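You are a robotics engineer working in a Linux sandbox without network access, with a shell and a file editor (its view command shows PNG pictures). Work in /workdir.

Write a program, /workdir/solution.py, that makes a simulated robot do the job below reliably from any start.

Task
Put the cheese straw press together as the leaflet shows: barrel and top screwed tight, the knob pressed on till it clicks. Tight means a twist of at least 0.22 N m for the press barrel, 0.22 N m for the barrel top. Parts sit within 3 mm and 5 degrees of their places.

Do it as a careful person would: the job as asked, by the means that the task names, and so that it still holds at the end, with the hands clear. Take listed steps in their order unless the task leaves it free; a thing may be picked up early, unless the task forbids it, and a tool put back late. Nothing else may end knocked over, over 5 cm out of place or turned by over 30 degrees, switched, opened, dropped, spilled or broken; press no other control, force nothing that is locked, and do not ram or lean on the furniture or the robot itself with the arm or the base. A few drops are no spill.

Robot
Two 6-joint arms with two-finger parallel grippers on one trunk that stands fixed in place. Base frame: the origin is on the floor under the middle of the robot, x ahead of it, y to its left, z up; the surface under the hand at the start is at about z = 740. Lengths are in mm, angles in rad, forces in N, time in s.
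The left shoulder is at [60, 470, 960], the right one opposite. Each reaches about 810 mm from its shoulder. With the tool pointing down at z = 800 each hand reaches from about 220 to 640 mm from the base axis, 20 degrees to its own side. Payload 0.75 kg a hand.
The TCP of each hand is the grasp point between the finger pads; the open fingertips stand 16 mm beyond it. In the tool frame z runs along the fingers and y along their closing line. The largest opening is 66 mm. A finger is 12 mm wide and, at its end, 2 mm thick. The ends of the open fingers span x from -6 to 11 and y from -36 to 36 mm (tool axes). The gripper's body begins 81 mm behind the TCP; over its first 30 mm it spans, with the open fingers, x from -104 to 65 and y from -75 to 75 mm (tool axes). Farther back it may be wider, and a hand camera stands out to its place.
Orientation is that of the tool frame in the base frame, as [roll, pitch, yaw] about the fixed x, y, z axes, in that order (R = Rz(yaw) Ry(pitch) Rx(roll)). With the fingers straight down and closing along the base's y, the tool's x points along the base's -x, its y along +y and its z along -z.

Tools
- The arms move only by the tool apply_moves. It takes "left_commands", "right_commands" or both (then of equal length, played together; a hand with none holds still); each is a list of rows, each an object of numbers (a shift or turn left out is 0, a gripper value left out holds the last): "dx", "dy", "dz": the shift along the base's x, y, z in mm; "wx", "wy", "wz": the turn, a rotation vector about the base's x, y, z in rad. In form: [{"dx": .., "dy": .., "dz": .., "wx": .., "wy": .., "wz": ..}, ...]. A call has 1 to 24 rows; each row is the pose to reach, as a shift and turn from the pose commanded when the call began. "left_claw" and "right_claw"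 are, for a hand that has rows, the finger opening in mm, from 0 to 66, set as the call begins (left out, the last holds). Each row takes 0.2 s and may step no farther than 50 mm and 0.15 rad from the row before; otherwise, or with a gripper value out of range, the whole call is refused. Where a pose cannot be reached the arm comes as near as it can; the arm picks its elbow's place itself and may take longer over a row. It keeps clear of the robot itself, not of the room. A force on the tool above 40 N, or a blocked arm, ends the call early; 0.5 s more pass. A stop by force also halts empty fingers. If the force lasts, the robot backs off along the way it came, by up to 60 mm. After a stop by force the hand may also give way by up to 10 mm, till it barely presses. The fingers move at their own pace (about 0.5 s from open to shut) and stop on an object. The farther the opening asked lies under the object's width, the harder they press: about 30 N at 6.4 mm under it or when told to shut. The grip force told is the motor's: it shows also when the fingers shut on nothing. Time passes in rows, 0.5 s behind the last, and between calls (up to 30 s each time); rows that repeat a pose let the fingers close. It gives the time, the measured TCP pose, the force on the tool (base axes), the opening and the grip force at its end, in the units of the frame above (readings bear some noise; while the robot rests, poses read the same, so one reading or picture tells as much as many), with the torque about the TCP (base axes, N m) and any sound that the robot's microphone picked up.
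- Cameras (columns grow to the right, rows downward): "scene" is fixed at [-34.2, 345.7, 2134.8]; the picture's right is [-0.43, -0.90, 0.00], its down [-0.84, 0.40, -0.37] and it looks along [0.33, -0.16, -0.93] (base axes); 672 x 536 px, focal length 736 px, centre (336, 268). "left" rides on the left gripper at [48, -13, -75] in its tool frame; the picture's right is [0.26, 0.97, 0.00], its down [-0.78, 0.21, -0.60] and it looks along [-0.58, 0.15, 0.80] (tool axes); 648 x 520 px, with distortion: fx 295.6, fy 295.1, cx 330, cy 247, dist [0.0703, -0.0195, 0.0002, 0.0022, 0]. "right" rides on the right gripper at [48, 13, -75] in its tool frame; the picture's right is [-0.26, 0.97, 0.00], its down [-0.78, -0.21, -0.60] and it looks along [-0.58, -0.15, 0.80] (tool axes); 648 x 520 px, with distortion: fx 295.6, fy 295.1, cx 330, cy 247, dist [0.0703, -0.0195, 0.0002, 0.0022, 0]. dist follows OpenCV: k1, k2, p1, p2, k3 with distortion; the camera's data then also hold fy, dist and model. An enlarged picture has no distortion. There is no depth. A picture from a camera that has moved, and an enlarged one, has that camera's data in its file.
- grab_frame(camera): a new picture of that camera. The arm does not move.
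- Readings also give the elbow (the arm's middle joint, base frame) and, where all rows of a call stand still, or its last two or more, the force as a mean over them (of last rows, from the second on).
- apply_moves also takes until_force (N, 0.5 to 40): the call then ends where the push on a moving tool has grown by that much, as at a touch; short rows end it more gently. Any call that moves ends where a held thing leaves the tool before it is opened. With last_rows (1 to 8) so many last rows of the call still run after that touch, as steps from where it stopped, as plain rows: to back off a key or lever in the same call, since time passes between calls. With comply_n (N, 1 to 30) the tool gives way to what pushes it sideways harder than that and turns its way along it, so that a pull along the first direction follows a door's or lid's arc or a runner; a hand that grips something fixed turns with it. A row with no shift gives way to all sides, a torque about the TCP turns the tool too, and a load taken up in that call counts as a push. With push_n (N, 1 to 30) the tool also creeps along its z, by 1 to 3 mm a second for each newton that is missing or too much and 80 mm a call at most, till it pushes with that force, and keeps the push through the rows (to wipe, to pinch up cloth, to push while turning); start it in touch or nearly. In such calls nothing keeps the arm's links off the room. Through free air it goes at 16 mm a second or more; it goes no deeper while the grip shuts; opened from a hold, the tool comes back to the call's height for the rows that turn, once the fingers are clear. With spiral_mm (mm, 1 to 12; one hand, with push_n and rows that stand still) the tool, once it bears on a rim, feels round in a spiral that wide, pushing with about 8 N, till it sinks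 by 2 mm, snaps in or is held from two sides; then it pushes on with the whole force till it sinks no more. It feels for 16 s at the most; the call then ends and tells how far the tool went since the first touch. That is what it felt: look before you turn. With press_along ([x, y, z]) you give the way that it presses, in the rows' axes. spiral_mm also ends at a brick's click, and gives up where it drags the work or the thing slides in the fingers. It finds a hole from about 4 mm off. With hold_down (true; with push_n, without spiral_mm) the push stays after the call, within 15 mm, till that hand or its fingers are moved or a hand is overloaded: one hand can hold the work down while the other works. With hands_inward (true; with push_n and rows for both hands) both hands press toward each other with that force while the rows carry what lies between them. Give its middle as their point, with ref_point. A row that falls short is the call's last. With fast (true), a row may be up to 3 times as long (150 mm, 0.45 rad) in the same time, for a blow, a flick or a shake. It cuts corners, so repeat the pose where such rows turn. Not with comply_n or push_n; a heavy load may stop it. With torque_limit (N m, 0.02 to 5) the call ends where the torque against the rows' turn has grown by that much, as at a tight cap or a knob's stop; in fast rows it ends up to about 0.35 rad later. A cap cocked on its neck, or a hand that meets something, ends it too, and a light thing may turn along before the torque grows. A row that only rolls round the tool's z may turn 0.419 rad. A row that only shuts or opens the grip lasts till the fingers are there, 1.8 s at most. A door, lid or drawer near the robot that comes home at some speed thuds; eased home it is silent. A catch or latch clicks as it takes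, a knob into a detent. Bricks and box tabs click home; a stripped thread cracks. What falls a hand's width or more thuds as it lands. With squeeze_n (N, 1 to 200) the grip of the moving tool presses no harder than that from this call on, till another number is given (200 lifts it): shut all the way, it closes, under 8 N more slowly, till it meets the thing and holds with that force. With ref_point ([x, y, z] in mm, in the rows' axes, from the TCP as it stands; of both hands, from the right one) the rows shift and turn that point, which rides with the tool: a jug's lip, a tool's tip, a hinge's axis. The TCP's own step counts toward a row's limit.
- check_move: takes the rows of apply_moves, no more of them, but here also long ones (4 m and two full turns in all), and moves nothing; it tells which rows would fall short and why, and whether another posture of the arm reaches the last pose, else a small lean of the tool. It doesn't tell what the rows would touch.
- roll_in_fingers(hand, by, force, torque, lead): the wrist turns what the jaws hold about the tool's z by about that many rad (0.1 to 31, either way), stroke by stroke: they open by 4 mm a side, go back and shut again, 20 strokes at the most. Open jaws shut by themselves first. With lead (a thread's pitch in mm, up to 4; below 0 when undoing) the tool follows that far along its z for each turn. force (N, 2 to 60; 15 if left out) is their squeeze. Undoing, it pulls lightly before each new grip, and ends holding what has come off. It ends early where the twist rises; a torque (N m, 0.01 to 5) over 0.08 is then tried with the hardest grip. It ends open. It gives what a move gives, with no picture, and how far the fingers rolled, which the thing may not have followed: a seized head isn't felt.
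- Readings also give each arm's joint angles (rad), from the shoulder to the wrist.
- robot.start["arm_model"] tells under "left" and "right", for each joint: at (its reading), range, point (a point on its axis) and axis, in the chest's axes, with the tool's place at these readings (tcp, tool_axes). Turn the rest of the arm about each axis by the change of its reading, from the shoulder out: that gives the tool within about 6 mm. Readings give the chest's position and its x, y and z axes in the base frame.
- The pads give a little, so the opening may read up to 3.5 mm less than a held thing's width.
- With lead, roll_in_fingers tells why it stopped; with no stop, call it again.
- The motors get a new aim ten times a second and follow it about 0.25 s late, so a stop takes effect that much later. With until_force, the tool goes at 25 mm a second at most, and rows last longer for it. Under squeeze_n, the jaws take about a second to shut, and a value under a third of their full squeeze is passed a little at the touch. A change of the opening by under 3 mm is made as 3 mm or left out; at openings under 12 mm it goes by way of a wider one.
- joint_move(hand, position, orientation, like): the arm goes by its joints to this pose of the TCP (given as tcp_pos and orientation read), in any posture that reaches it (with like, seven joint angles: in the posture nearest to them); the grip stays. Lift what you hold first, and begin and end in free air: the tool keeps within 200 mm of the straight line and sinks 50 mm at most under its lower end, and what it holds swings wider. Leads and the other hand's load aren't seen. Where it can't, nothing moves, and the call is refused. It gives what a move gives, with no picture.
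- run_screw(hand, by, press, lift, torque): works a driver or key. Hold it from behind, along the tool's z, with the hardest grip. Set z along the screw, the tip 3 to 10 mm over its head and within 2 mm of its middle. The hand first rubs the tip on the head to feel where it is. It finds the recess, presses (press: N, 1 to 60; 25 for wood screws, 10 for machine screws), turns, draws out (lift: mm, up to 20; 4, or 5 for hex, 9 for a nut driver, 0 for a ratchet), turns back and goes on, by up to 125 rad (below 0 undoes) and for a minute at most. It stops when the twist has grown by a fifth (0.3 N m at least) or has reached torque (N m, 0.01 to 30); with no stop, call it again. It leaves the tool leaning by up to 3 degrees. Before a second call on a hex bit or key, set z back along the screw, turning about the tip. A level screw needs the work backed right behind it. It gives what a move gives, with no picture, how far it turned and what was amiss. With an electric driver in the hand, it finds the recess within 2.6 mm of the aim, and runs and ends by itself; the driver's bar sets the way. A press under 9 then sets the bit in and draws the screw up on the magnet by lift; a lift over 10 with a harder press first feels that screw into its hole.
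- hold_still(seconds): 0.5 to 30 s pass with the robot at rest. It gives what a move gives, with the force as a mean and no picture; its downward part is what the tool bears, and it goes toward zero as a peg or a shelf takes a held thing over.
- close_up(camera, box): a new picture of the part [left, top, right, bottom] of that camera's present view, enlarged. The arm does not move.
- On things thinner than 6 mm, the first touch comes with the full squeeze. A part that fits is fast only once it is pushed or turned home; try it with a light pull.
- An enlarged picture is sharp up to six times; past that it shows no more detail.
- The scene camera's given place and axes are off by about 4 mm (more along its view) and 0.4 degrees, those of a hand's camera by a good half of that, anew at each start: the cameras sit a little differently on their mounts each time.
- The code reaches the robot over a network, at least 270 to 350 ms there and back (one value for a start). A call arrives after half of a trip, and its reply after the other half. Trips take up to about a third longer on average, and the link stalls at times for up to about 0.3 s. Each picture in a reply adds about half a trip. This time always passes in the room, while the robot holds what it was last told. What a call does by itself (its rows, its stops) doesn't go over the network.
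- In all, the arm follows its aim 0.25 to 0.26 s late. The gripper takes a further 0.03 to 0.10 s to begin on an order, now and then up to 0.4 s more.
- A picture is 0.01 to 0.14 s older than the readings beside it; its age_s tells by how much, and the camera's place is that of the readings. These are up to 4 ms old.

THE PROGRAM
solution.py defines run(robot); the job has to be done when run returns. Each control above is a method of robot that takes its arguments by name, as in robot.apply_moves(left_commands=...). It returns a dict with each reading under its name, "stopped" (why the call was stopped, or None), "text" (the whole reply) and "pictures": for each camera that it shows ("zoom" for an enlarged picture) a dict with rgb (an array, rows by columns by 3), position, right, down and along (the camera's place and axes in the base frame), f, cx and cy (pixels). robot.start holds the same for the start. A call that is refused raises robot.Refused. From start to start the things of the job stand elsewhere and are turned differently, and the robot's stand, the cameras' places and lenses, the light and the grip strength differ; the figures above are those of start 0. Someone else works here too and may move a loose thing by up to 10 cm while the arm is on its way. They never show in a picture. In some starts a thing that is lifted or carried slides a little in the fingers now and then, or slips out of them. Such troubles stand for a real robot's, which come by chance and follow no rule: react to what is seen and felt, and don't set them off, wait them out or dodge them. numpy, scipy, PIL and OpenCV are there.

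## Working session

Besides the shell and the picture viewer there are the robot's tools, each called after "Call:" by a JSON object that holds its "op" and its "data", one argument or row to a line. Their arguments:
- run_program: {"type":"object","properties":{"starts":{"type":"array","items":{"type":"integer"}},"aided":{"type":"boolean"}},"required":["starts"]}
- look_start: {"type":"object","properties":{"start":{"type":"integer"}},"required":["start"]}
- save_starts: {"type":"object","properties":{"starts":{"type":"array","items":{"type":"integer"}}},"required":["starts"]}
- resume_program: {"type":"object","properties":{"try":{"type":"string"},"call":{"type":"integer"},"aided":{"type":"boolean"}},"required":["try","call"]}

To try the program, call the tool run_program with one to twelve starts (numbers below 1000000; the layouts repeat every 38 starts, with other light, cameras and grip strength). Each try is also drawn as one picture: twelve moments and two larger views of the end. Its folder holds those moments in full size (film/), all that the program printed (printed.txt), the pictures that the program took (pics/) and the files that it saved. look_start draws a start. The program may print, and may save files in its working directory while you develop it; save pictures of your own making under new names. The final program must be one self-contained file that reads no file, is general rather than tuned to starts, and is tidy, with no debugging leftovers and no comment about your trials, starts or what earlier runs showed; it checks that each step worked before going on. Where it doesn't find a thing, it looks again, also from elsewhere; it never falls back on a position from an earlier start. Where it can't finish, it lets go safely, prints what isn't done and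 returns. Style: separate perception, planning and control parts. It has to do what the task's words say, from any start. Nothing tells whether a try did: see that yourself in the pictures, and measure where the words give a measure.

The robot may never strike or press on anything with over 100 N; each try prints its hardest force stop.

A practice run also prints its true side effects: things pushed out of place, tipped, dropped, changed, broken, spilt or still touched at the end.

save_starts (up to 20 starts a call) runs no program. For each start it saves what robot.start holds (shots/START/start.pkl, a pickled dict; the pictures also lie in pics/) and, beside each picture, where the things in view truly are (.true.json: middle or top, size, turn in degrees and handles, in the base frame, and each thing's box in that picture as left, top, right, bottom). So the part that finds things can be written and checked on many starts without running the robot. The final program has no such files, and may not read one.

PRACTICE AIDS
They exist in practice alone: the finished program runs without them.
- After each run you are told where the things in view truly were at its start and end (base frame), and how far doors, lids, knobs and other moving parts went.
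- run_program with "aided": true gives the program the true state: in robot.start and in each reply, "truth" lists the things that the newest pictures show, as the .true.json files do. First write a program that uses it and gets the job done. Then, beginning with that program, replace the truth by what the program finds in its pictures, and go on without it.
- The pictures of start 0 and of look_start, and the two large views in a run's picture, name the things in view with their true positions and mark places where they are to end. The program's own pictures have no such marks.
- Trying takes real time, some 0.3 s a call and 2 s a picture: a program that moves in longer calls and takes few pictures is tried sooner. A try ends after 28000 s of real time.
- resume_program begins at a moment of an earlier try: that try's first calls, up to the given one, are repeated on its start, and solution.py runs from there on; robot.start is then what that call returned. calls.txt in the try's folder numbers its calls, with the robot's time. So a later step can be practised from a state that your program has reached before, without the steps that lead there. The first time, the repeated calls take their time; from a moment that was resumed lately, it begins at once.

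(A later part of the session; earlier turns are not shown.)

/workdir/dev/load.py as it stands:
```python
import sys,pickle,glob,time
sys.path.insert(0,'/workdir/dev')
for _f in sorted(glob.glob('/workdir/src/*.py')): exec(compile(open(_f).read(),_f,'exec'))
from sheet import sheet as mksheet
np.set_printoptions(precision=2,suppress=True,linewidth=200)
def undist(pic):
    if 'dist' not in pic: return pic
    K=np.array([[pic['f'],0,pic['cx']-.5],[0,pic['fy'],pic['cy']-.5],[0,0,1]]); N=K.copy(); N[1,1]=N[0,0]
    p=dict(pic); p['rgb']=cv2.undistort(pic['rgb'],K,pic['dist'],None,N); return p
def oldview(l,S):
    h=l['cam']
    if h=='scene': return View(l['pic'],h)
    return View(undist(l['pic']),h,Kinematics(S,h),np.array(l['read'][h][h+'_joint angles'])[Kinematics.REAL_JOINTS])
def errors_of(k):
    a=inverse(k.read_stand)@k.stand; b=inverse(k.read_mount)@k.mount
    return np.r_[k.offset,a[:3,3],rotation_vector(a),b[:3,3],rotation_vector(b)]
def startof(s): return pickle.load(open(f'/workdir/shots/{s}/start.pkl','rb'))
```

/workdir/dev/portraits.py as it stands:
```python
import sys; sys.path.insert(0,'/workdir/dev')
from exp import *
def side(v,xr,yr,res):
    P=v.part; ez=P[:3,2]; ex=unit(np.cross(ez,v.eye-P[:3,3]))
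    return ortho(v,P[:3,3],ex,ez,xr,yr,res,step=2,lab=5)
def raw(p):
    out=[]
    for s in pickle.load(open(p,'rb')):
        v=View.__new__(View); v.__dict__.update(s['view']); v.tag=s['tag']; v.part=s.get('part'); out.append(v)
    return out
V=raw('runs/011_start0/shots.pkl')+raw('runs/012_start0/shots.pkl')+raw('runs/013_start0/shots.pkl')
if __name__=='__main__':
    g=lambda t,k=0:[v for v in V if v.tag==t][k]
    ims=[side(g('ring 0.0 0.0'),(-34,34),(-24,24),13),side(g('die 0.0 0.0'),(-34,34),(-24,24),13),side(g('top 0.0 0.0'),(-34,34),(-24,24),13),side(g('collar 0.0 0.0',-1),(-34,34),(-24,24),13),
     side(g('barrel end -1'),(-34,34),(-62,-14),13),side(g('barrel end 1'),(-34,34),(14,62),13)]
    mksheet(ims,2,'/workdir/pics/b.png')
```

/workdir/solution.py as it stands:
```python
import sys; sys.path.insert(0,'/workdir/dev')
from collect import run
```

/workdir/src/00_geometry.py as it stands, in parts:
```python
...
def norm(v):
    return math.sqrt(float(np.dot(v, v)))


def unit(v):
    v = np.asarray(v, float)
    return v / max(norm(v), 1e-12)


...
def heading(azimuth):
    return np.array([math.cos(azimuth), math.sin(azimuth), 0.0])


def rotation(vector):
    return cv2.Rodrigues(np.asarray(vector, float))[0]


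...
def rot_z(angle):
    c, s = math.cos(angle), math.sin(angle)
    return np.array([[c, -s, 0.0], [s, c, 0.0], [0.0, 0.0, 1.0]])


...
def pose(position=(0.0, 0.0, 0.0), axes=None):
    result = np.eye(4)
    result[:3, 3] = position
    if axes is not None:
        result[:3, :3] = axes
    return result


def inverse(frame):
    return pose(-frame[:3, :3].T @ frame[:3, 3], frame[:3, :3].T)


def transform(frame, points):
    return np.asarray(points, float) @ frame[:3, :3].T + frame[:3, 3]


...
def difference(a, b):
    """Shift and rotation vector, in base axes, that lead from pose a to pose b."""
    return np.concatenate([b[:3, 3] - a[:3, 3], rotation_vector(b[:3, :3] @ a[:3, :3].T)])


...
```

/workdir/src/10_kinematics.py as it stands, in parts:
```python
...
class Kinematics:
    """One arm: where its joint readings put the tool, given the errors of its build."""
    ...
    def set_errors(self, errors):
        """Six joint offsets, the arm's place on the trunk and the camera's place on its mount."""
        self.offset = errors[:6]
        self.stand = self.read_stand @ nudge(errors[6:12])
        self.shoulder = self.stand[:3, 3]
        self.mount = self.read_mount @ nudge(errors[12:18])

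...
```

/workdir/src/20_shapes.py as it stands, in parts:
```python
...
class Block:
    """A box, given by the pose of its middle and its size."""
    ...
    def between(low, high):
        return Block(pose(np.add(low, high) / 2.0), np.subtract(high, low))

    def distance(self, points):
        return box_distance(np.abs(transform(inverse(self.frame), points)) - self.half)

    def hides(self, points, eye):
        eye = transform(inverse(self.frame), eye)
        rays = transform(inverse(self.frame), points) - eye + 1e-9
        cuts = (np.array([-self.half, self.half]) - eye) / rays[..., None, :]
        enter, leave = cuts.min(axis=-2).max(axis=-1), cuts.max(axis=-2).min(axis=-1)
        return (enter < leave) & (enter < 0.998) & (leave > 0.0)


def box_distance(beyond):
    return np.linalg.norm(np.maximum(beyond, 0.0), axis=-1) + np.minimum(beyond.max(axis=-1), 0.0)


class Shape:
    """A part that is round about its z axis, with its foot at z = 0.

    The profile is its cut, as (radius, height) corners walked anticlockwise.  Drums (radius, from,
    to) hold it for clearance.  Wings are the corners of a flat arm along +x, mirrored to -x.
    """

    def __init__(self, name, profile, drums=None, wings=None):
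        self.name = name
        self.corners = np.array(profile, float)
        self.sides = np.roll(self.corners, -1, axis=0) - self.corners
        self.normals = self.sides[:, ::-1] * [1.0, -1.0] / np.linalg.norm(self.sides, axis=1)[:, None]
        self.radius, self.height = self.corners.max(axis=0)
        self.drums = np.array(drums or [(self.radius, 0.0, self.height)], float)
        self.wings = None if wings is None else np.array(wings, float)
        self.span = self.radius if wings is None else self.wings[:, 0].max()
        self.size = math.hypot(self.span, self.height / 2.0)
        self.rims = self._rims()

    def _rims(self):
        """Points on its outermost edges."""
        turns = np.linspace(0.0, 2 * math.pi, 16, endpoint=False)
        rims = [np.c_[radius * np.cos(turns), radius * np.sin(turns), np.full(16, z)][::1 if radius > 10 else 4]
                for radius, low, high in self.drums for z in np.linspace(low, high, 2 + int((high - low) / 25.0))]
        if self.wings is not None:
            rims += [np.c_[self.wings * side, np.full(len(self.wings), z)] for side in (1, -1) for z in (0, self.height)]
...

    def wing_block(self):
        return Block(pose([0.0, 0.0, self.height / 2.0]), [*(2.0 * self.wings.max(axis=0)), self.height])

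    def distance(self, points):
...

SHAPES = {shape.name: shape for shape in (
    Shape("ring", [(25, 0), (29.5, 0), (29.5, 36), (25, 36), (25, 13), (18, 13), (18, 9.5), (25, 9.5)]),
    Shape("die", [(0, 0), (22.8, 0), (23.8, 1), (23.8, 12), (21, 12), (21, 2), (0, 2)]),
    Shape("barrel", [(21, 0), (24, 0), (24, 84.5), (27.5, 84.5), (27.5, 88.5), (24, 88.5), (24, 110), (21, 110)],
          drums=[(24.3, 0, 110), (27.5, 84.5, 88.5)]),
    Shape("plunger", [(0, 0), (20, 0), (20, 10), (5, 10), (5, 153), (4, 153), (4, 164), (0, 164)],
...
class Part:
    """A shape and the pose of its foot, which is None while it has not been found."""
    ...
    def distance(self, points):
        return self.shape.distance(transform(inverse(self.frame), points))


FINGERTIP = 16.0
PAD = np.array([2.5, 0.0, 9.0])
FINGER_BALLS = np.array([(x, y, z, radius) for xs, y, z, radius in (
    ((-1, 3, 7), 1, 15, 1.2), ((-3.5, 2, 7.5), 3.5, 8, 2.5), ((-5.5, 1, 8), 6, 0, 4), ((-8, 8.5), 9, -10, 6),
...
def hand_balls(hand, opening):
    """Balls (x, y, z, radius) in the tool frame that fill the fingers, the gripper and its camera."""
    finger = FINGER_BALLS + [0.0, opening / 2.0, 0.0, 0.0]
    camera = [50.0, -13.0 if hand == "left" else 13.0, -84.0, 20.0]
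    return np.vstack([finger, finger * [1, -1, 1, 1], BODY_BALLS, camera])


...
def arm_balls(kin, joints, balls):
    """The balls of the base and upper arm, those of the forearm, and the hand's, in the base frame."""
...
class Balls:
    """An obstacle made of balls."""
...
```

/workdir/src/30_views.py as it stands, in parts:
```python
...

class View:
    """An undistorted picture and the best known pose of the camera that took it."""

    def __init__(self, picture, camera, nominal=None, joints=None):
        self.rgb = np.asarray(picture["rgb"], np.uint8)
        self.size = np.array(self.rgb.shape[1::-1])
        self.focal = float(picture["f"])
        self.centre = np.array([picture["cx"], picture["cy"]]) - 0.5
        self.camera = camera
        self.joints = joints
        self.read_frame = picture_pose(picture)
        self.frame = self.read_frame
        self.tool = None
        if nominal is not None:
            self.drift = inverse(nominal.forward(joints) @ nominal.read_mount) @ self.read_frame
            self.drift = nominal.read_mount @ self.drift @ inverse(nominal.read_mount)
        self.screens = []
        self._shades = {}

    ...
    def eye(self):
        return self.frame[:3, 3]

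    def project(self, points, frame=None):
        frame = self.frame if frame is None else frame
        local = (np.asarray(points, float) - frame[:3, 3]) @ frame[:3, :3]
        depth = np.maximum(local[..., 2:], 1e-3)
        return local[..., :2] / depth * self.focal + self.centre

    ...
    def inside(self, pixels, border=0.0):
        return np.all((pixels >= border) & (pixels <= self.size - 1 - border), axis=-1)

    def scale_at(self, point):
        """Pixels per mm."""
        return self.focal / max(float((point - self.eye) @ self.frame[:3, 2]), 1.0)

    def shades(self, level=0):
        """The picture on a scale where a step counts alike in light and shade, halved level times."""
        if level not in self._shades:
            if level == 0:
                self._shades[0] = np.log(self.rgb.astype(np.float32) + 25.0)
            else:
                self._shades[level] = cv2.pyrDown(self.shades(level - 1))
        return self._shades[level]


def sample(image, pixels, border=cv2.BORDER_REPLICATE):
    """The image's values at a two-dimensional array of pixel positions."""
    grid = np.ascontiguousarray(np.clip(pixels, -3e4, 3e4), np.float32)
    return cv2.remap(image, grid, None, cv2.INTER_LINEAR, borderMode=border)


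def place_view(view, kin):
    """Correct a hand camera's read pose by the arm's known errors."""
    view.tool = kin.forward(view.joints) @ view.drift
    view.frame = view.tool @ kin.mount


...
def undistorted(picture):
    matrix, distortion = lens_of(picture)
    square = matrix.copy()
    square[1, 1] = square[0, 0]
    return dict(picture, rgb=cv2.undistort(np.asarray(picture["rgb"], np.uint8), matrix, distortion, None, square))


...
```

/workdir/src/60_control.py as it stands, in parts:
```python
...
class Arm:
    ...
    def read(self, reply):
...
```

```bash
cd /workdir
cat > dev/data.py <<'E'
import sys; sys.path.insert(0,'/workdir/dev')
from exp import *
def folder(s): return glob.glob('/workdir/runs/02[123]_start%d'%s)[0]
def load(s,tags):
    d=folder(s); c=pickle.load(open(d+'/cal.pkl','rb')); S=startof(s); kins={h:Kinematics(S,h) for h in HANDS}
    for h in HANDS: kins[h].set_errors(c[h])
    idx=d+'/index.pkl'
    if not os.path.exists(idx): pickle.dump({f:pickle.load(open(f,'rb'))['tag'] for f in sorted(glob.glob(d+'/v*.pkl'))},open(idx,'wb'))
    V=[]
    for f,tag in pickle.load(open(idx,'rb')).items():
        if tag.split()[0] not in tags: continue
        v=View.__new__(View); v.__dict__.update(pickle.load(open(f,'rb'))); v._shades={}
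        if v.camera=='scene': v.frame=v.read_frame@c['scene']
        else: place_view(v,kins[v.camera])
        v.kins=kins; v.page=c['page']; v.start=s
        v.T={t['name'].split()[-1]+(str(int(t['centre'][1]>200)) if 'board' in t['name'] else ''):t for t in v.truth}
        V.append(v)
    return V
def alltruth(V):
    T={}
    for v in V[::-1]: T.update(v.T)
    return T
E
python - <<'E'
import sys; sys.path.insert(0,'/workdir/dev')
from data import *
V=load(11,('over',))+load(5,('over',))
mksheet([v.rgb for v in V],4,'pics/a.png',scale=0.75)
E
```

```text
(no output)
```

View /workdir/pics/a.png

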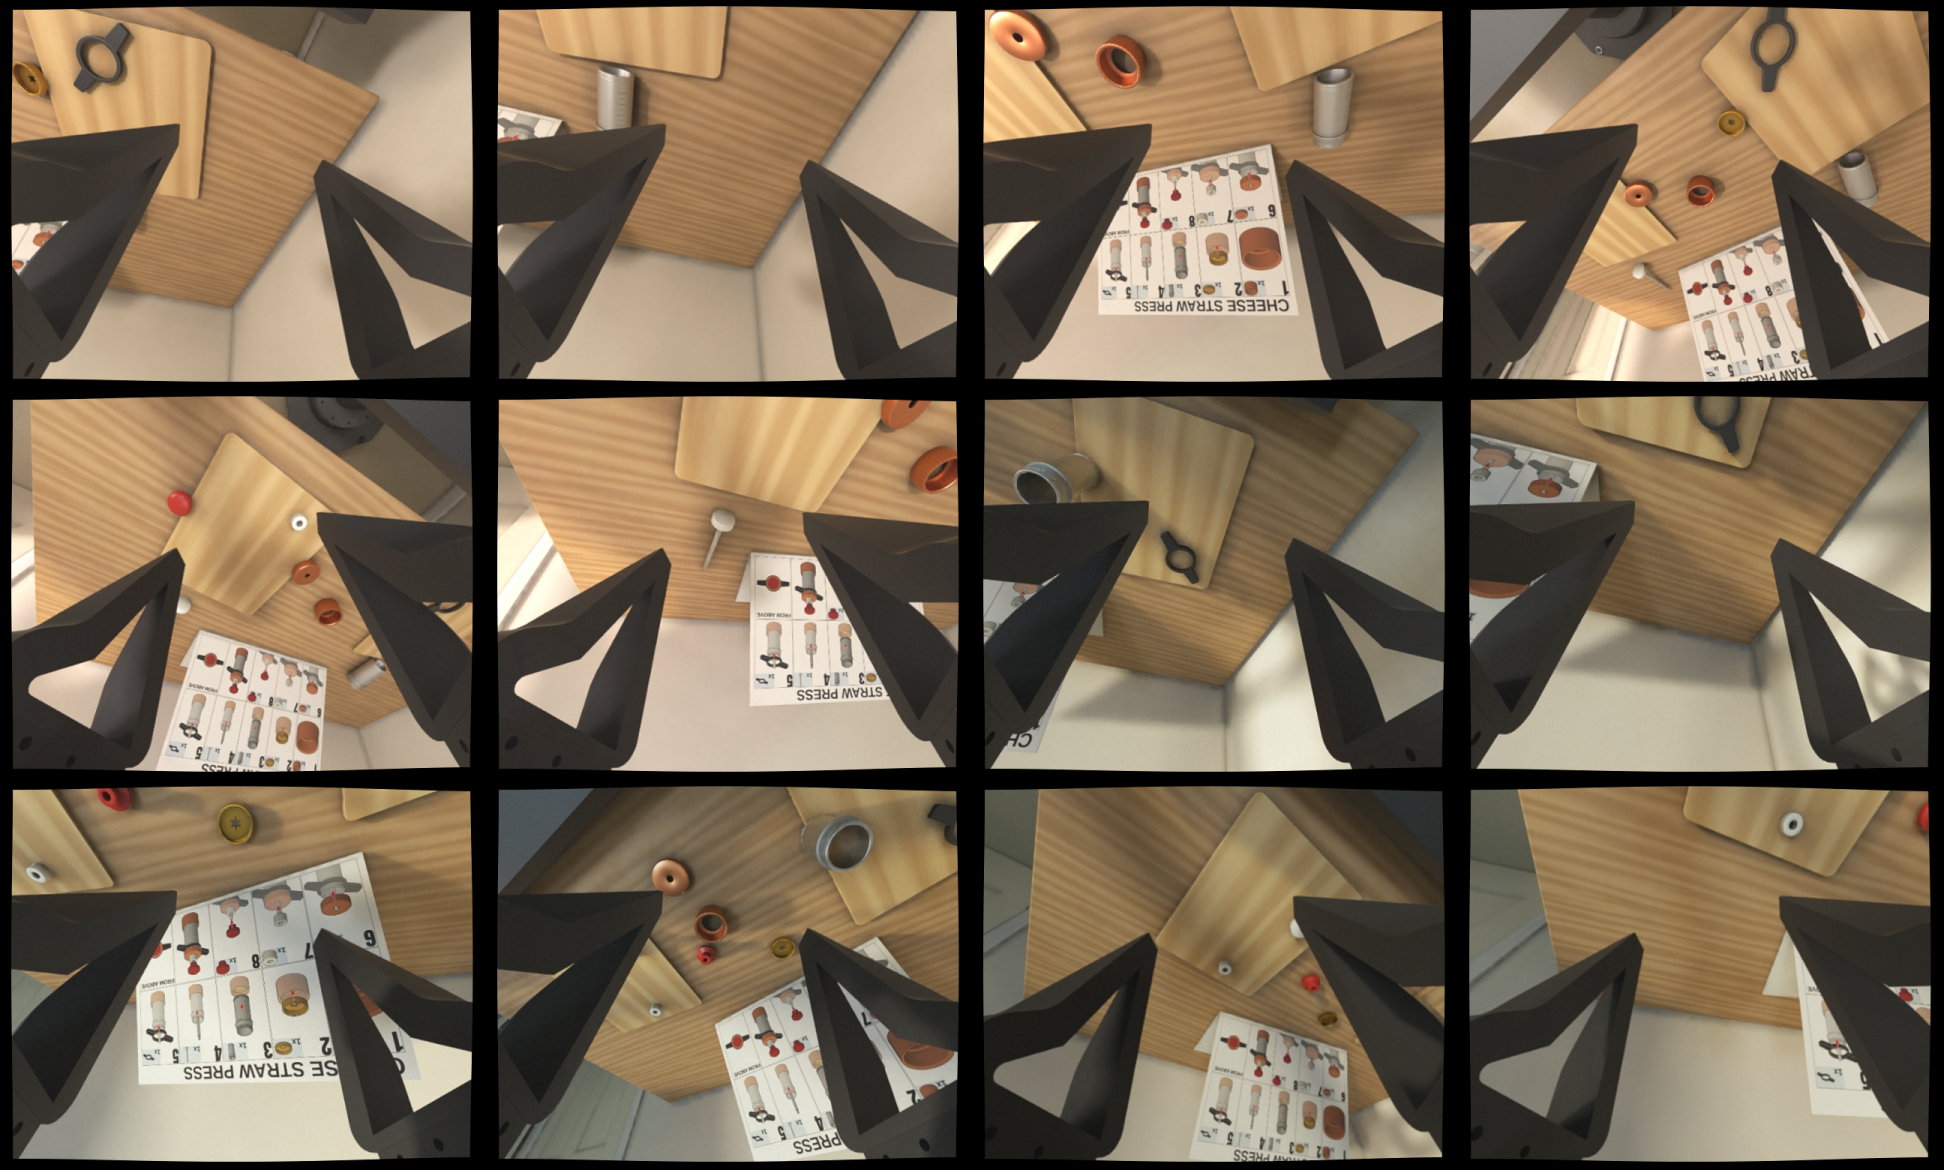

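```bash
cd /workdir; python - <<'E'
import sys; sys.path.insert(0,'/workdir/dev')
from data import *
V=[]
for s in (5,8,11,16,17): V+=sorted(load(s,('close',)),key=lambda v:v.tag)
mksheet([v.rgb for v in V],8,'pics/a.png',[str(v.start)+v.tag[5:] for v in V],scale=0.38)
E
```

```text
(no output)
```

View /workdir/pics/a.png

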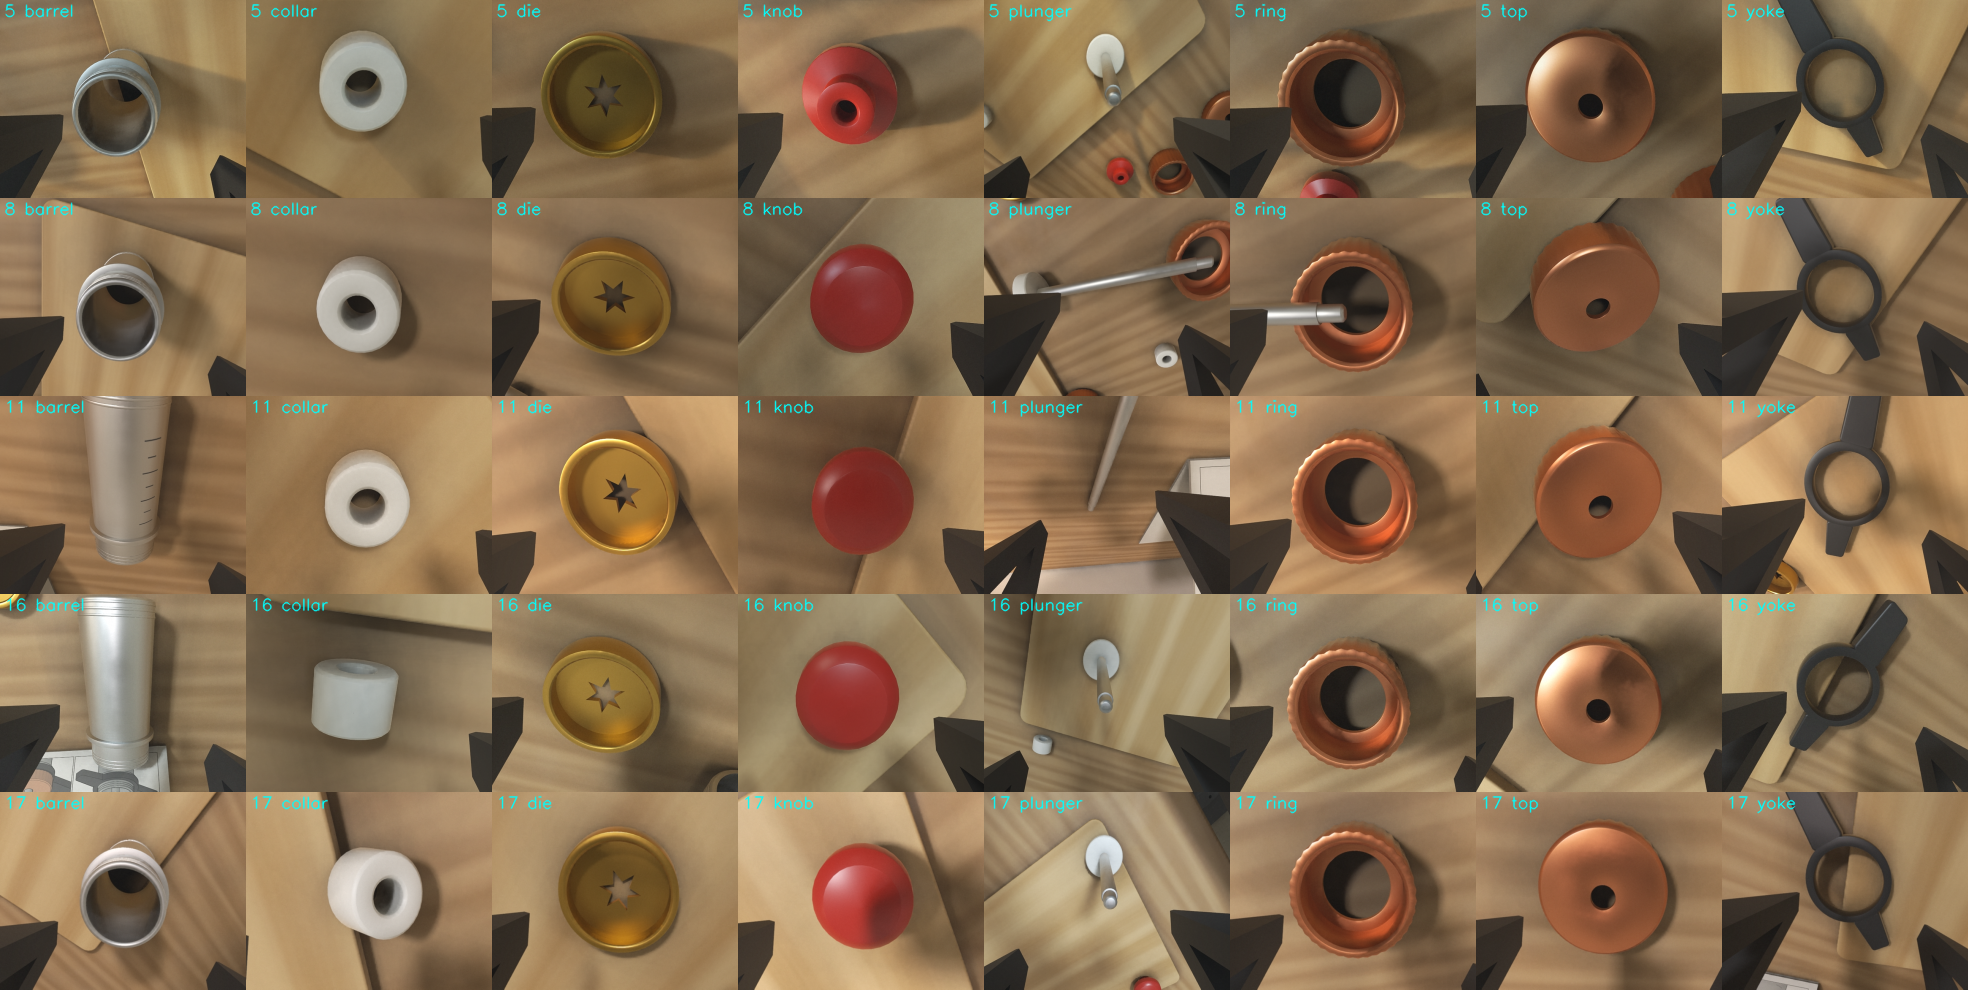

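```bash
cd /workdir; python - <<'E'
p='src/20_shapes.py'; s=open(p).read()
a=s.index('    def wing_block(self):'); b=s.index('SHAPES = ')
s=s[:a]+'''    def distance(self, points):
        radial = np.hypot(points[..., 0], points[..., 1])
        gaps = [box_distance(np.stack([radial - radius, np.abs(points[..., 2] - (low + high) / 2) - (high - low) / 2], -1))
                for radius, low, high in self.drums]
        return np.min(gaps + [block.distance(points) for block in self.wing_blocks], axis=0)

    def hides(self, points, eye):
        """Which points the part covers, seen from the eye; each side of the profile is a cone to cut."""
        points, rays = points[:, None], (eye - points)[:, None]
        radial, axial = self.normals.T
        rest = np.sum(self.normals * self.corners, axis=1) - axial * points[..., 2]
        climb = axial * rays[..., 2]
        a = radial ** 2 * np.sum(rays[..., :2] ** 2, axis=-1) - climb ** 2 + 1e-9
        b = radial ** 2 * np.sum(rays[..., :2] * points[..., :2], axis=-1) + rest * climb
        c = radial ** 2 * np.sum(points[..., :2] ** 2, axis=-1) - rest ** 2
        shares = (np.sqrt(np.maximum(b * b - a * c, 0.0)) * np.array([[[1.0]], [[-1.0]]]) - b) / a
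        cuts = points + shares[..., None] * rays
        off = np.stack([np.hypot(cuts[..., 0], cuts[..., 1]), cuts[..., 2]], axis=-1) - self.corners
        along = np.sum(off * self.sides, axis=-1) / np.sum(self.sides ** 2, axis=1)
        hit = (shares > 0) & (shares < 1) & (along >= 0) & (along <= 1) & (np.abs(np.sum(off * self.normals, -1)) < 0.02)
        return np.any([hit.any(axis=(0, 2))] + [block.hides(points[:, 0], eye) for block in self.wing_blocks], axis=0)

    def edges(self, eye, spacing):
        """Points and tangents of the edges that face the eye, and how sure each is to show."""
        rows = self._circles(eye, spacing) + self._limbs(eye, spacing)
        if self.wings is not None:
            rows += self._wing_edges(eye, spacing)
        points, tangents, outward, weights = (np.concatenate(column) for column in zip(*rows))
        seen = weights > 0
        seen[seen] = ~self.hides(points[seen] + 0.2 * outward[seen], eye)
        return points[seen], tangents[seen], weights[seen]

    def _circles(self, eye, spacing):
        before = np.roll(self.normals, 1, axis=0)
        counts = np.where(self.corners[:, 0] > 0, np.maximum(8, 2 * math.pi * self.corners[:, 0] / spacing), 0).astype(int)
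        corner = np.repeat(np.arange(len(counts)), counts)
        turns = np.concatenate([np.arange(count) * 2 * math.pi / max(count, 1) for count in counts])
        out = np.stack([np.cos(turns), np.sin(turns), 0.0 * turns], axis=1)
        points, first, second = (out * flat[corner, :1] + UP * flat[corner, 1:] for flat in (self.corners, before, self.normals))
        return [(points, out[:, [1, 0, 2]] * [-1.0, 1.0, 0.0], first + second, edge_weights(first, second, eye - points))]

    def _limbs(self, eye, spacing):
        rows = []
        for corner, side, normal in zip(self.corners, self.sides, self.normals):
            if normal[0] < 0.2:
                continue
            cosine = (corner[0] - normal[1] * (eye[2] - corner[1]) / normal[0]) / max(norm(eye[:2]), 1e-6)
            for sign in (1.0, -1.0) if abs(cosine) < 1.0 else ():
                out = heading(math.atan2(eye[1], eye[0]) + sign * math.acos(cosine))
                along = out * side[0] + UP * side[1]
                seen_length = norm(np.cross(along, unit(eye - UP * corner[1])))
                points = spaced(out * corner[0] + UP * corner[1], along, round(seen_length / spacing))
                rows.append((points, np.tile(unit(along), (len(points), 1)),
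                             np.tile(out * normal[0] + UP * normal[1], (len(points), 1)), np.ones(len(points))))
        return rows

    def _wing_edges(self, eye, spacing):
        rows = []
        for corners, (z, face) in itertools.product((self.wings, -self.wings), ((0.0, -UP), (self.height, UP))):
            for a, b in zip(corners, corners[1:]):
                along = np.append(b - a, 0.0)
                points = spaced(np.append(a, z), along, round(norm(along) / spacing))
                first, second = (np.tile(normal, (len(points), 1)) for normal in (face, unit(np.cross(along, UP))))
                rows.append((points, np.cross(UP, second), first + second, edge_weights(first, second, eye - points)))
        return rows

    def faces(self, eye, count):
        """Points on the surface that the eye sees, spread evenly over its picture, and the side each is on."""
        random = np.random.default_rng(0).random((3, 8 * count))
        area = np.cumsum(np.linalg.norm(self.sides, axis=1) * (self.corners[:, 0] + self.sides[:, 0] / 2.0))
        side = np.searchsorted(area, (np.arange(8 * count) + 0.5) / (8 * count) * area[-1])
        flat = self.corners[side] + self.sides[side] * (0.1 + 0.8 * random[0])[:, None]
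        turns = 2.4 * np.arange(8 * count)
        out = np.stack([np.cos(turns), np.sin(turns), 0.0 * turns], axis=1)
        points, normals = out * flat[:, :1] + UP * flat[:, 1:], out * self.normals[side, :1] + UP * self.normals[side, 1:]
        seen = np.sum(normals * (eye - points), axis=1) > (0.25 + 0.75 * random[1]) * norm(eye)
        seen[seen] = ~self.hides(points[seen] + 0.2 * normals[seen], eye)
        return points[seen], side[seen]


def spaced(begin, along, count):
    return begin + np.outer((np.arange(count) + 0.5) / max(count, 1), along)


def edge_weights(first, second, sights):
    """An edge between two faces counts in full where one is turned away, and less where both are seen."""
    facing = (np.sum(first * sights, axis=1) > 0).astype(int) + (np.sum(second * sights, axis=1) > 0)
    return np.choose(facing, [0.0, 1.0, 0.45 * (1.0 - np.sum(first * second, axis=1)).clip(0.0, 1.0) ** 0.5])


'''+s[b:]
s=s.replace('''        self.rims = self._rims()
''','''        self.rims = self._rims()
        self.wing_blocks = [] if wings is None else [
            Block.between([x, -wings[-2][1], 0.0], [x + self.span - self.radius + 1.0, wings[-2][1], self.height])
            for x in (-self.span, self.radius - 1.0)]
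''')
s=s.replace('''        return self.shape.distance(transform(inverse(self.frame), points))
''','''        return self.shape.distance(transform(inverse(self.frame), points))

    def hides(self, points, eye):
        local = inverse(self.frame)
        return self.shape.hides(transform(local, points), transform(local, eye))
''')
open(p,'w').write(s)
p='src/30_views.py'; s=open(p).read()
s=s.replace('''                self._shades[0] = np.log(self.rgb.astype(np.float32) + 25.0)
''','''                self._shades[0] = cv2.transform(np.log(self.rgb.astype(np.float32) + 20.0), SHADE_AXES)
''').replace('''class View:''','''SHADE_AXES = np.array([[1 / 3, 1 / 3, 1 / 3], [1.6, -1.6, 0.0], [0.0, -1.2, 1.2]], np.float32)


class View:''').replace('"""The picture on a scale where a step counts alike in light and shade, halved level times."""','"""Lightness, redness and blueness on a scale of ratios, halved level times."""')
s=s.replace('''    square[1, 1] = square[0, 0]
    return dict(picture, rgb=cv2.undistort(np.asarray(picture["rgb"], np.uint8), matrix, distortion, None, square))''','''    square[0, 0] = square[1, 1] = matrix[0, 0] * max(1.0, 1.01 + 1.9 * distortion[0] + 3.6 * distortion[1])
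    rgb = cv2.undistort(np.asarray(picture["rgb"], np.uint8), matrix, distortion, None, square)
    return dict(picture, rgb=rgb, f=square[0, 0])''')
s=s.replace('''    def scale_at(self''','''    def sees(self, points, screens=(), border=3.0):
        """Which points lie in the picture with nothing known in front of them."""
        seen = self.inside(self.project(points), border)
        for screen in (*self.screens, *screens):
            if seen.any():
                seen[seen] = ~screen.hides(points[seen], self.eye)
        return seen

    def scale_at(self''')
s=s.replace('''def place_view(view, kin):''','''class Fingers:
    """What a hand's own fingers cover in its picture."""

    CORNERS = np.array([(x, y, z) for xs, ys, z in (((-3, 9), (-0.7, 3), 17), ((-30, 29), (4.5, 28), -45),
                                                    ((-23, 23), (6, 29), -60)) for x in xs for y in ys], float)

    def __init__(self, view, opening):
        self.view = view
        self.mask = np.zeros(view.size[::-1] // 4 + 1, np.uint8)
        for side in (1.0, -1.0):
            corners = transform(view.tool, (self.CORNERS + [0.0, opening / 2.0, 0.0]) * [1.0, side, 1.0])
            pixels = np.clip(view.project(corners) / 4.0, -3e4, 3e4).round().astype(np.int32)
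            cv2.fillConvexPoly(self.mask, cv2.convexHull(pixels), 1)

    def hides(self, points, _eye):
        column, row = np.round(self.view.project(points) / 4.0).astype(int).T
        return self.mask[row, column] > 0


def place_view(view, kin):''')
open(p,'w').write(s)
p='dev/data.py'; s=open(p).read()
s=s.replace("        v.kins=kins;","""        if v.camera!='scene':
            if tag.split()[0] in ('over','near','cal'):
                k=1.075; v.rgb=cv2.warpAffine(v.rgb,np.array([[k,0,v.centre[0]*(1-k)],[0,k,v.centre[1]*(1-k)]]),tuple(v.size)); v.focal*=k
            v.screens=[Fingers(v,66.)]
        for h in HANDS:
            if h!=v.camera: v.screens=v.screens+[Balls(np.vstack(arm_balls(kins[h],v.arms[h][0],hand_balls(h,66.))))]
        v.kins=kins;""")
s+='''
def true_frame(t):
    n=t['name'].split()[-1]; sh=SHAPES[n]; out=[]
    for az in np.radians(np.arange(0,360,15)) if t['tilt']>2 and t['tilt']<178 else [0.]:
        R=rotation(np.cross(UP,heading(az))*math.radians(t['tilt']))@rot_z(math.radians(t['yaw']))
        out.append(pose(np.array(t['centre'])-R[:,2]*sh.height/2,R))
    return out
def draw(v,parts,spacing=1.0,crop=None,size=None,shift=(0,0)):
    im=v.rgb.copy(); k=1; o=np.zeros(2)
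    if crop is not None:
        c=v.project(crop[0]); h=crop[1]*v.scale_at(crop[0]); k=size/2/h; o=c-h
        im=cv2.warpAffine(im,np.array([[k,0,-o[0]*k],[0,k,-o[1]*k]]),(size,size),flags=cv2.INTER_CUBIC)
    for p in parts:
        P,T,W=outline(v,p,spacing,[q for q in parts if q is not p])
        for x,w in zip((v.project(P)+shift-o)*k,W): cv2.circle(im,tuple((x*16).round().astype(int)),14,(0,255,0) if w>.9 else (0,200,255),-1,cv2.LINE_AA,4)
    return im
'''
open(p,'w').write(s)
E
cat > src/40_outline.py <<'E'
# ======================================================================================
# Perception: fitting a part's outline to pictures
# ======================================================================================

EDGE_STEP = 0.035
SEARCH_OFFSETS = np.arange(-7.0, 8.0)


def outline(view, part, spacing, screens=()):
    """The part's edges that a view shows: points, tangents and weights."""
    points, tangents, weights = part.shape.edges(transform(inverse(part.frame), view.eye), spacing)
    points = transform(part.frame, points)
    seen = view.sees(points, screens)
    return points[seen], tangents[seen] @ part.frame[:3, :3].T, weights[seen]


def in_picture(view, points, tangents):
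    """The pixels of edge points, and the directions across the edges there."""
    pixels = view.project(points)
    along = view.project(points + 0.1 * tangents) - pixels
    return pixels, along[:, ::-1] * [1.0, -1.0] / np.maximum(np.linalg.norm(along, axis=1), 1e-9)[:, None]


def level_for(pixels):
    """The halving of a picture after which so many pixels have become about one."""
    return int(np.clip(round(math.log2(max(pixels, 1.0))), 0, 4))


def edges_across(view, pixels, across, level):
    """Along a short line across each point: the offsets (pixels) and strengths of the picture's edges."""
    step = 2.0 ** level
    lines = pixels[:, None] / step + across[:, None] * SEARCH_OFFSETS[:, None]
    along = across[:, None, ::-1] * [1.0, -1.0]
    left, middle, right = (sample(view.shades(level), lines + k * along) for k in (-1.5, 0.0, 1.5))
    shades = (left + middle + right) / 3.0
    slope = np.linalg.norm(shades[:, 2:] - shades[:, :-2], axis=-1) / 2.0
    skew = np.linalg.norm(right - left, axis=-1)[:, 2:-2] / 3.0
    before, peak, after = slope[:, :-2], slope[:, 1:-1], slope[:, 2:]
    offsets = SEARCH_OFFSETS[2:-2] + (after - before) / np.maximum(4.0 * peak - 2.0 * (before + after), 1e-6)
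    strength = peak ** 2 / (peak ** 2 + 6.0 * skew ** 2 + EDGE_STEP ** 2)
    is_peak = (peak >= before) & (peak > after)
    return np.where(is_peak, offsets, 0.0) * step, strength * is_peak


def pose_spread(shift, tilt, spin=0.3, axes=np.eye(3)):
    """The covariance of a pose from its spreads along and about some axes."""
    both = np.kron(np.eye(2), axes)
    return both @ np.diag(np.concatenate([np.ones(3) * shift, np.ones(2) * tilt, [spin]]) ** 2) @ both.T


class Fit:
    """A part's pose, moved from a guess until its outline lies on the edges in some views.

    The guess counts by its covariance, which is about the pivot (the part's middle unless given).
    Each view may lie aside by what its camera's pose is unsure of.
    """

    def __init__(self, part, views, spread, screens=(), pivot=None):
        self.part = Part(part.shape, part.frame)
        self.guess, self.screens = part.frame, screens
        self.views = [view for view in views if view.inside(view.project(part.rims)).mean() > 0.15]
        self.pivot = np.array([0.0, 0.0, part.shape.height / 2.0]) if pivot is None else transform(inverse(part.frame), pivot)
        self.slips = np.zeros((len(self.views), 2))
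        self.trust = np.diag([0.0] * 6 + [(view.doubt * view.scale_at(part.middle)) ** -2.0
                                          for view in self.views for _ in "uv"])
        self.trust[:6, :6] = np.linalg.inv(spread)
        self.spread = spread
        self.score = self.seen = 0.0

    def settle(self, reaches, spacing=None):
        """One step for each reach (mm): how far from the model an edge is still taken for its own."""
        spacing = spacing or self.part.shape.size / 14.0
        for reach in reaches:
            self._step(reach, spacing)
        return self

    def _step(self, reach, spacing):
        frame = self.part.frame
        pivot = transform(frame, self.pivot)
        away = np.concatenate([pivot - transform(self.guess, self.pivot), difference(self.guess, frame)[3:], self.slips.ravel()])
        matrix, pull = self.trust.copy(), -self.trust @ away
        matched = total = 0.0
        for index, view in enumerate(self.views):
            points, tangents, weights = outline(view, self.part, spacing, self.screens)
            if len(points) == 0:
                continue
            pixels, across = in_picture(view, points, tangents)
            scale = view.scale_at(self.part.middle)
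            width = max(reach * scale, 0.9)
            offsets, strength = edges_across(view, pixels + self.slips[index], across, level_for(width / 1.7))
            claim = strength * np.exp(-0.5 * (offsets / width) ** 2)
            found = claim.sum(axis=1) + 1e-9
            local = (points - view.eye) @ view.frame[:3, :3]
            gradient = np.c_[across, -np.sum(across * local[:, :2], axis=1) / local[:, 2]] @ view.frame[:3, :3].T
            gradient *= view.focal / local[:, 2:]
            rows = np.zeros((len(points), len(pull)))
            rows[:, :3], rows[:, 3:6] = gradient, np.cross(points - pivot, gradient)
            rows[:, 6 + 2 * index:8 + 2 * index] = across
            weighted = rows.T * (weights * found / (found + 0.25) * min(1.0, spacing / 4.0) / width ** 2)
            matrix += weighted @ rows
            pull += weighted @ (np.sum(claim * offsets, axis=1) / found)
            worth = min(scale, 2.0) * spacing
            matched, total = matched + worth * weights @ claim.max(axis=1), total + worth * weights.sum()
        covariance = np.linalg.inv(matrix)
        step = covariance @ pull
        turn = rotation(step[3:6])
        self.part.frame = pose(pivot + step[:3] + turn @ (frame[:3, 3] - pivot), turn @ frame[:3, :3])
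        self.slips += step[6:].reshape(-1, 2)
        self.spread, self.score, self.seen = covariance[:6, :6], matched / (total + 10.0), total


E
python - <<'E'
p='/workdir/src/30_views.py'; s=open(p).read()
s=s.replace("""        self.tool = None
""","""        self.tool = None
        self.doubt = 1.5 if camera == "scene" else 0.6
""")
open(p,'w').write(s)
p='/workdir/dev/data.py'; s=open(p).read()
s=s.replace("v._shades={}","v._shades={}; v.doubt=1.5 if v.camera=='scene' else 0.6")
open(p,'w').write(s)
E
cat > dev/port2.py <<'E'
from data import *
from portraits import V,side
for v in V:
    v._shades={}; v.doubt=0.6; v.screens=[] if v.camera=='scene' else [Fingers(v,66.)]
if __name__=='__main__':
    print([v.tag for v in V])
E
cd dev; python port2.py
```

```text
Traceback (most recent call last):
  File "/workdir/dev/port2.py", line 2, in <module>
    from portraits import V,side
  File "/workdir/dev/portraits.py", line 11, in <module>
    V=raw('runs/011_start0/shots.pkl')+raw('runs/012_start0/shots.pkl')+raw('runs/013_start0/shots.pkl')
      ~~~^^^^^^^^^^^^^^^^^^^^^^^^^^^^^
  File "/workdir/dev/portraits.py", line 8, in raw
    for s in pickle.load(open(p,'rb')):
                         ~~~~^^^^^^^^
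FileNotFoundError: [Errno 2] No such file or directory: 'runs/011_start0/shots.pkl'
```

```bash
cd /workdir; PYTHONPATH=dev python dev/port2.py; sed -n 1,40p runs/013_start0/solution.py
```

```text
import sys; sys.path.insert(0,'/workdir/dev')
from exp import *
def down_axes(a,P,roll=0.):
    d=P-a.kin.shoulder; return tool_axes(math.atan2(d[1],d[0]),0,roll)
def high(a,P,z,ax):
    p=np.array([P[0],P[1],z]); d=unit((a.kin.shoulder-p)*[1,1,0])
    while a.kin.solve(pose(p-d*12,ax)) is None: p=p+d*5
    return pose(p,ax)
def run(robot):
    rig,L,R=setup(robot)
    lift(R); go(R,PARK); lift(L)
    tr=rig.truth
    C=np.array([400,120,1000.])
    jobs=[(L,'collar',7),(R,'knob',8),(R,'plunger',45)]
    last=None
    for A,name,depth in jobs:
        B=R if A is L else L
        t=tr[name]; P=np.array(t['centre']); top=t['foot_top_z'][1]
        if A is not last:
            if last is not None: lift(B); go(B,PARK); go(A,PARK)
            eye=C+[0,-300 if A is L else 300,0]
            go(B,cam_pose(B,eye,C)); last=A
        ax=down_axes(A,P)
        if name=='yoke':
            az=math.radians(t['yaw']); 
            if math.cos(az)<0: az-=math.pi
            ax=tool_axes(az)
        if name=='knob': d=P-A.kin.shoulder; ax=tool_axes(math.atan2(d[1],d[0]),0.65)
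        G=pose(np.array([P[0],P[1],top-depth])-ax@[2.5,0,16 if name!='knob' else 10],ax)
        A.set_claw(min(66,t['size'][1]+14))
        go(A,high(A,P,1000,ax)); A.glide(shifted(G,[0,0,60])); A.glide(shifted(G,[0,0,30]),FAST); rep(A,name+' above',shifted(G,[0,0,30]))
        shot(rig,name+' pre',A.hand,P,50)
        rr=robot.grab_frame(camera=A.hand); P2=[np.array(x['centre']) for x in rr['truth'] if x['name'].endswith(name)][0]
        if norm(P2-P)>3: G=shifted(G,P2-P); P=P2; A.glide(shifted(G,[0,0,30])); print('moved')
        A.glide(G,SLOW); rep(A,'down',G)
        G=A.tool
        A.set_claw(0); A.set_claw(0); rep(A,'grip',G)
        hold=inverse(A.tool)@pose(P)
        A.glide(shifted(G,[0,0,40])); A.glide(high(A,P,950+top-740,ax),BRISK); rep(A,'lifted')
        shot(rig,name+' own',A.hand)Traceback (most recent call last):
  File "/workdir/dev/port2.py", line 1, in <module>
    from data import *
  File "/workdir/dev/data.py", line 2, in <module>
    from exp import *
  File "/workdir/dev/exp.py", line 3, in <module>
    from load import *
  File "/workdir/dev/load.py", line 3, in <module>
    for _f in sorted(glob.glob('/workdir/src/*.py')): exec(compile(open(_f).read(),_f,'exec'))
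                                                      ~~~~^^^^^^^^^^^^^^^^^^^^^^^^^^^^^^^^^^^^
  File "/workdir/src/00_geometry.py", line 9, in <module>
    import cv2
ModuleNotFoundError: No module named 'cv2'
```

```bash
cd /workdir; cat > dev/port2.py <<'E'
from data import *
from portraits import V,side
for v in V:
    v._shades={}; v.doubt=0.6; v.screens=[] if v.camera=='scene' else [Fingers(v,66.)]
if __name__=='__main__':
    print([v.tag for v in V])
E
python dev/port2.py
```

```text
['ring pre', 'ring own', 'ring 0.0 0.0', 'ring 0.0 1.6', 'ring 0.6 0.0', 'ring 1.2 0.0', 'die pre', 'die own', 'die 0.0 0.0', 'die 0.0 1.6', 'die 0.6 0.0', 'die 1.2 0.0', 'barrel pre', 'barrel own', 'barrel 0.0 0.0', 'barrel end -1', 'barrel end 1', 'barrel 0.0 1.6', 'barrel end -1', 'barrel end 1', 'barrel 0.6 0.0', 'barrel 1.2 0.0', 'top pre', 'top own', 'top 0.0 0.0', 'top 0.0 1.6', 'top 0.6 0.0', 'top 1.2 0.0', 'collar pre', 'collar own', 'collar 0.0 0.0', 'collar 0.0 1.6', 'collar 0.6 0.0', 'collar 1.2 0.0', 'yoke pre', 'yoke own', 'yoke 0.0 0.0', 'yoke 0.0 1.6', 'yoke 0.6 0.0', 'yoke 1.2 0.0', 'collar pre', 'collar own', 'collar 0.0 0.0', 'collar 0.0 1.6', 'collar 0.6 0.0', 'collar 1.2 0.0', 'knob pre', 'knob own', 'knob 0.6 0.0', 'knob 1.2 0.0', 'plunger pre', 'plunger own', 'plunger 1.2 0.0', 'scene']
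```

```bash
cd /workdir; cat > /tmp/a.py <<'E'
import sys; sys.path.insert(0,'/workdir/dev')
from port2 import *
ims=[];lab=[]
for tag in sys.argv[1:]:
    k=-1
    if tag.endswith('!'): tag=tag[:-1]; k=0
    v=[v for v in V if v.tag==tag][k]; n=tag.split()[0]; sh=SHAPES[n]
    p=Part(sh,v.part@pose([0,0,-sh.height/2]))
    t=time.time(); f=Fit(p,[v],pose_spread(3,0.1,0.5)).settle([2,2,1.4,1,1,.7,.5,.35,.3,.3]); print(tag,round(f.score,2),difference(p.frame,f.part.frame),round(time.time()-t,3))
    ims.append(draw(v,[f.part],1.5)); lab.append(tag)
mksheet(ims,3,'/workdir/pics/a.png',lab)
E
python /tmp/a.py 'yoke 0.0 0.0' 'yoke 0.6 0.0' 'yoke 1.2 0.0' 'knob 0.6 0.0' 'knob 1.2 0.0' 'plunger 1.2 0.0' 'ring 0.6 0.0' 'ring 1.2 0.0' 'top 0.6 0.0'
```

```text
yoke 0.0 0.0 0.59 [ 1.9   2.37 -0.64 -0.    0.   -0.23] 0.047
yoke 0.6 0.0 0.49 [ 1.64  3.19 -1.34 -0.01 -0.   -0.  ] 0.042Traceback (most recent call last):
  File "/tmp/a.py", line 8, in <module>
    p=Part(sh,v.part@pose([0,0,-sh.height/2]))
              ~~~~~~^~~~~~~~~~~~~~~~~~~~~~~~~
ValueError: matmul: Input operand 0 does not have enough dimensions (has 0, gufunc core with signature (n?,k),(k,m?)->(n?,m?) requires 1)
```

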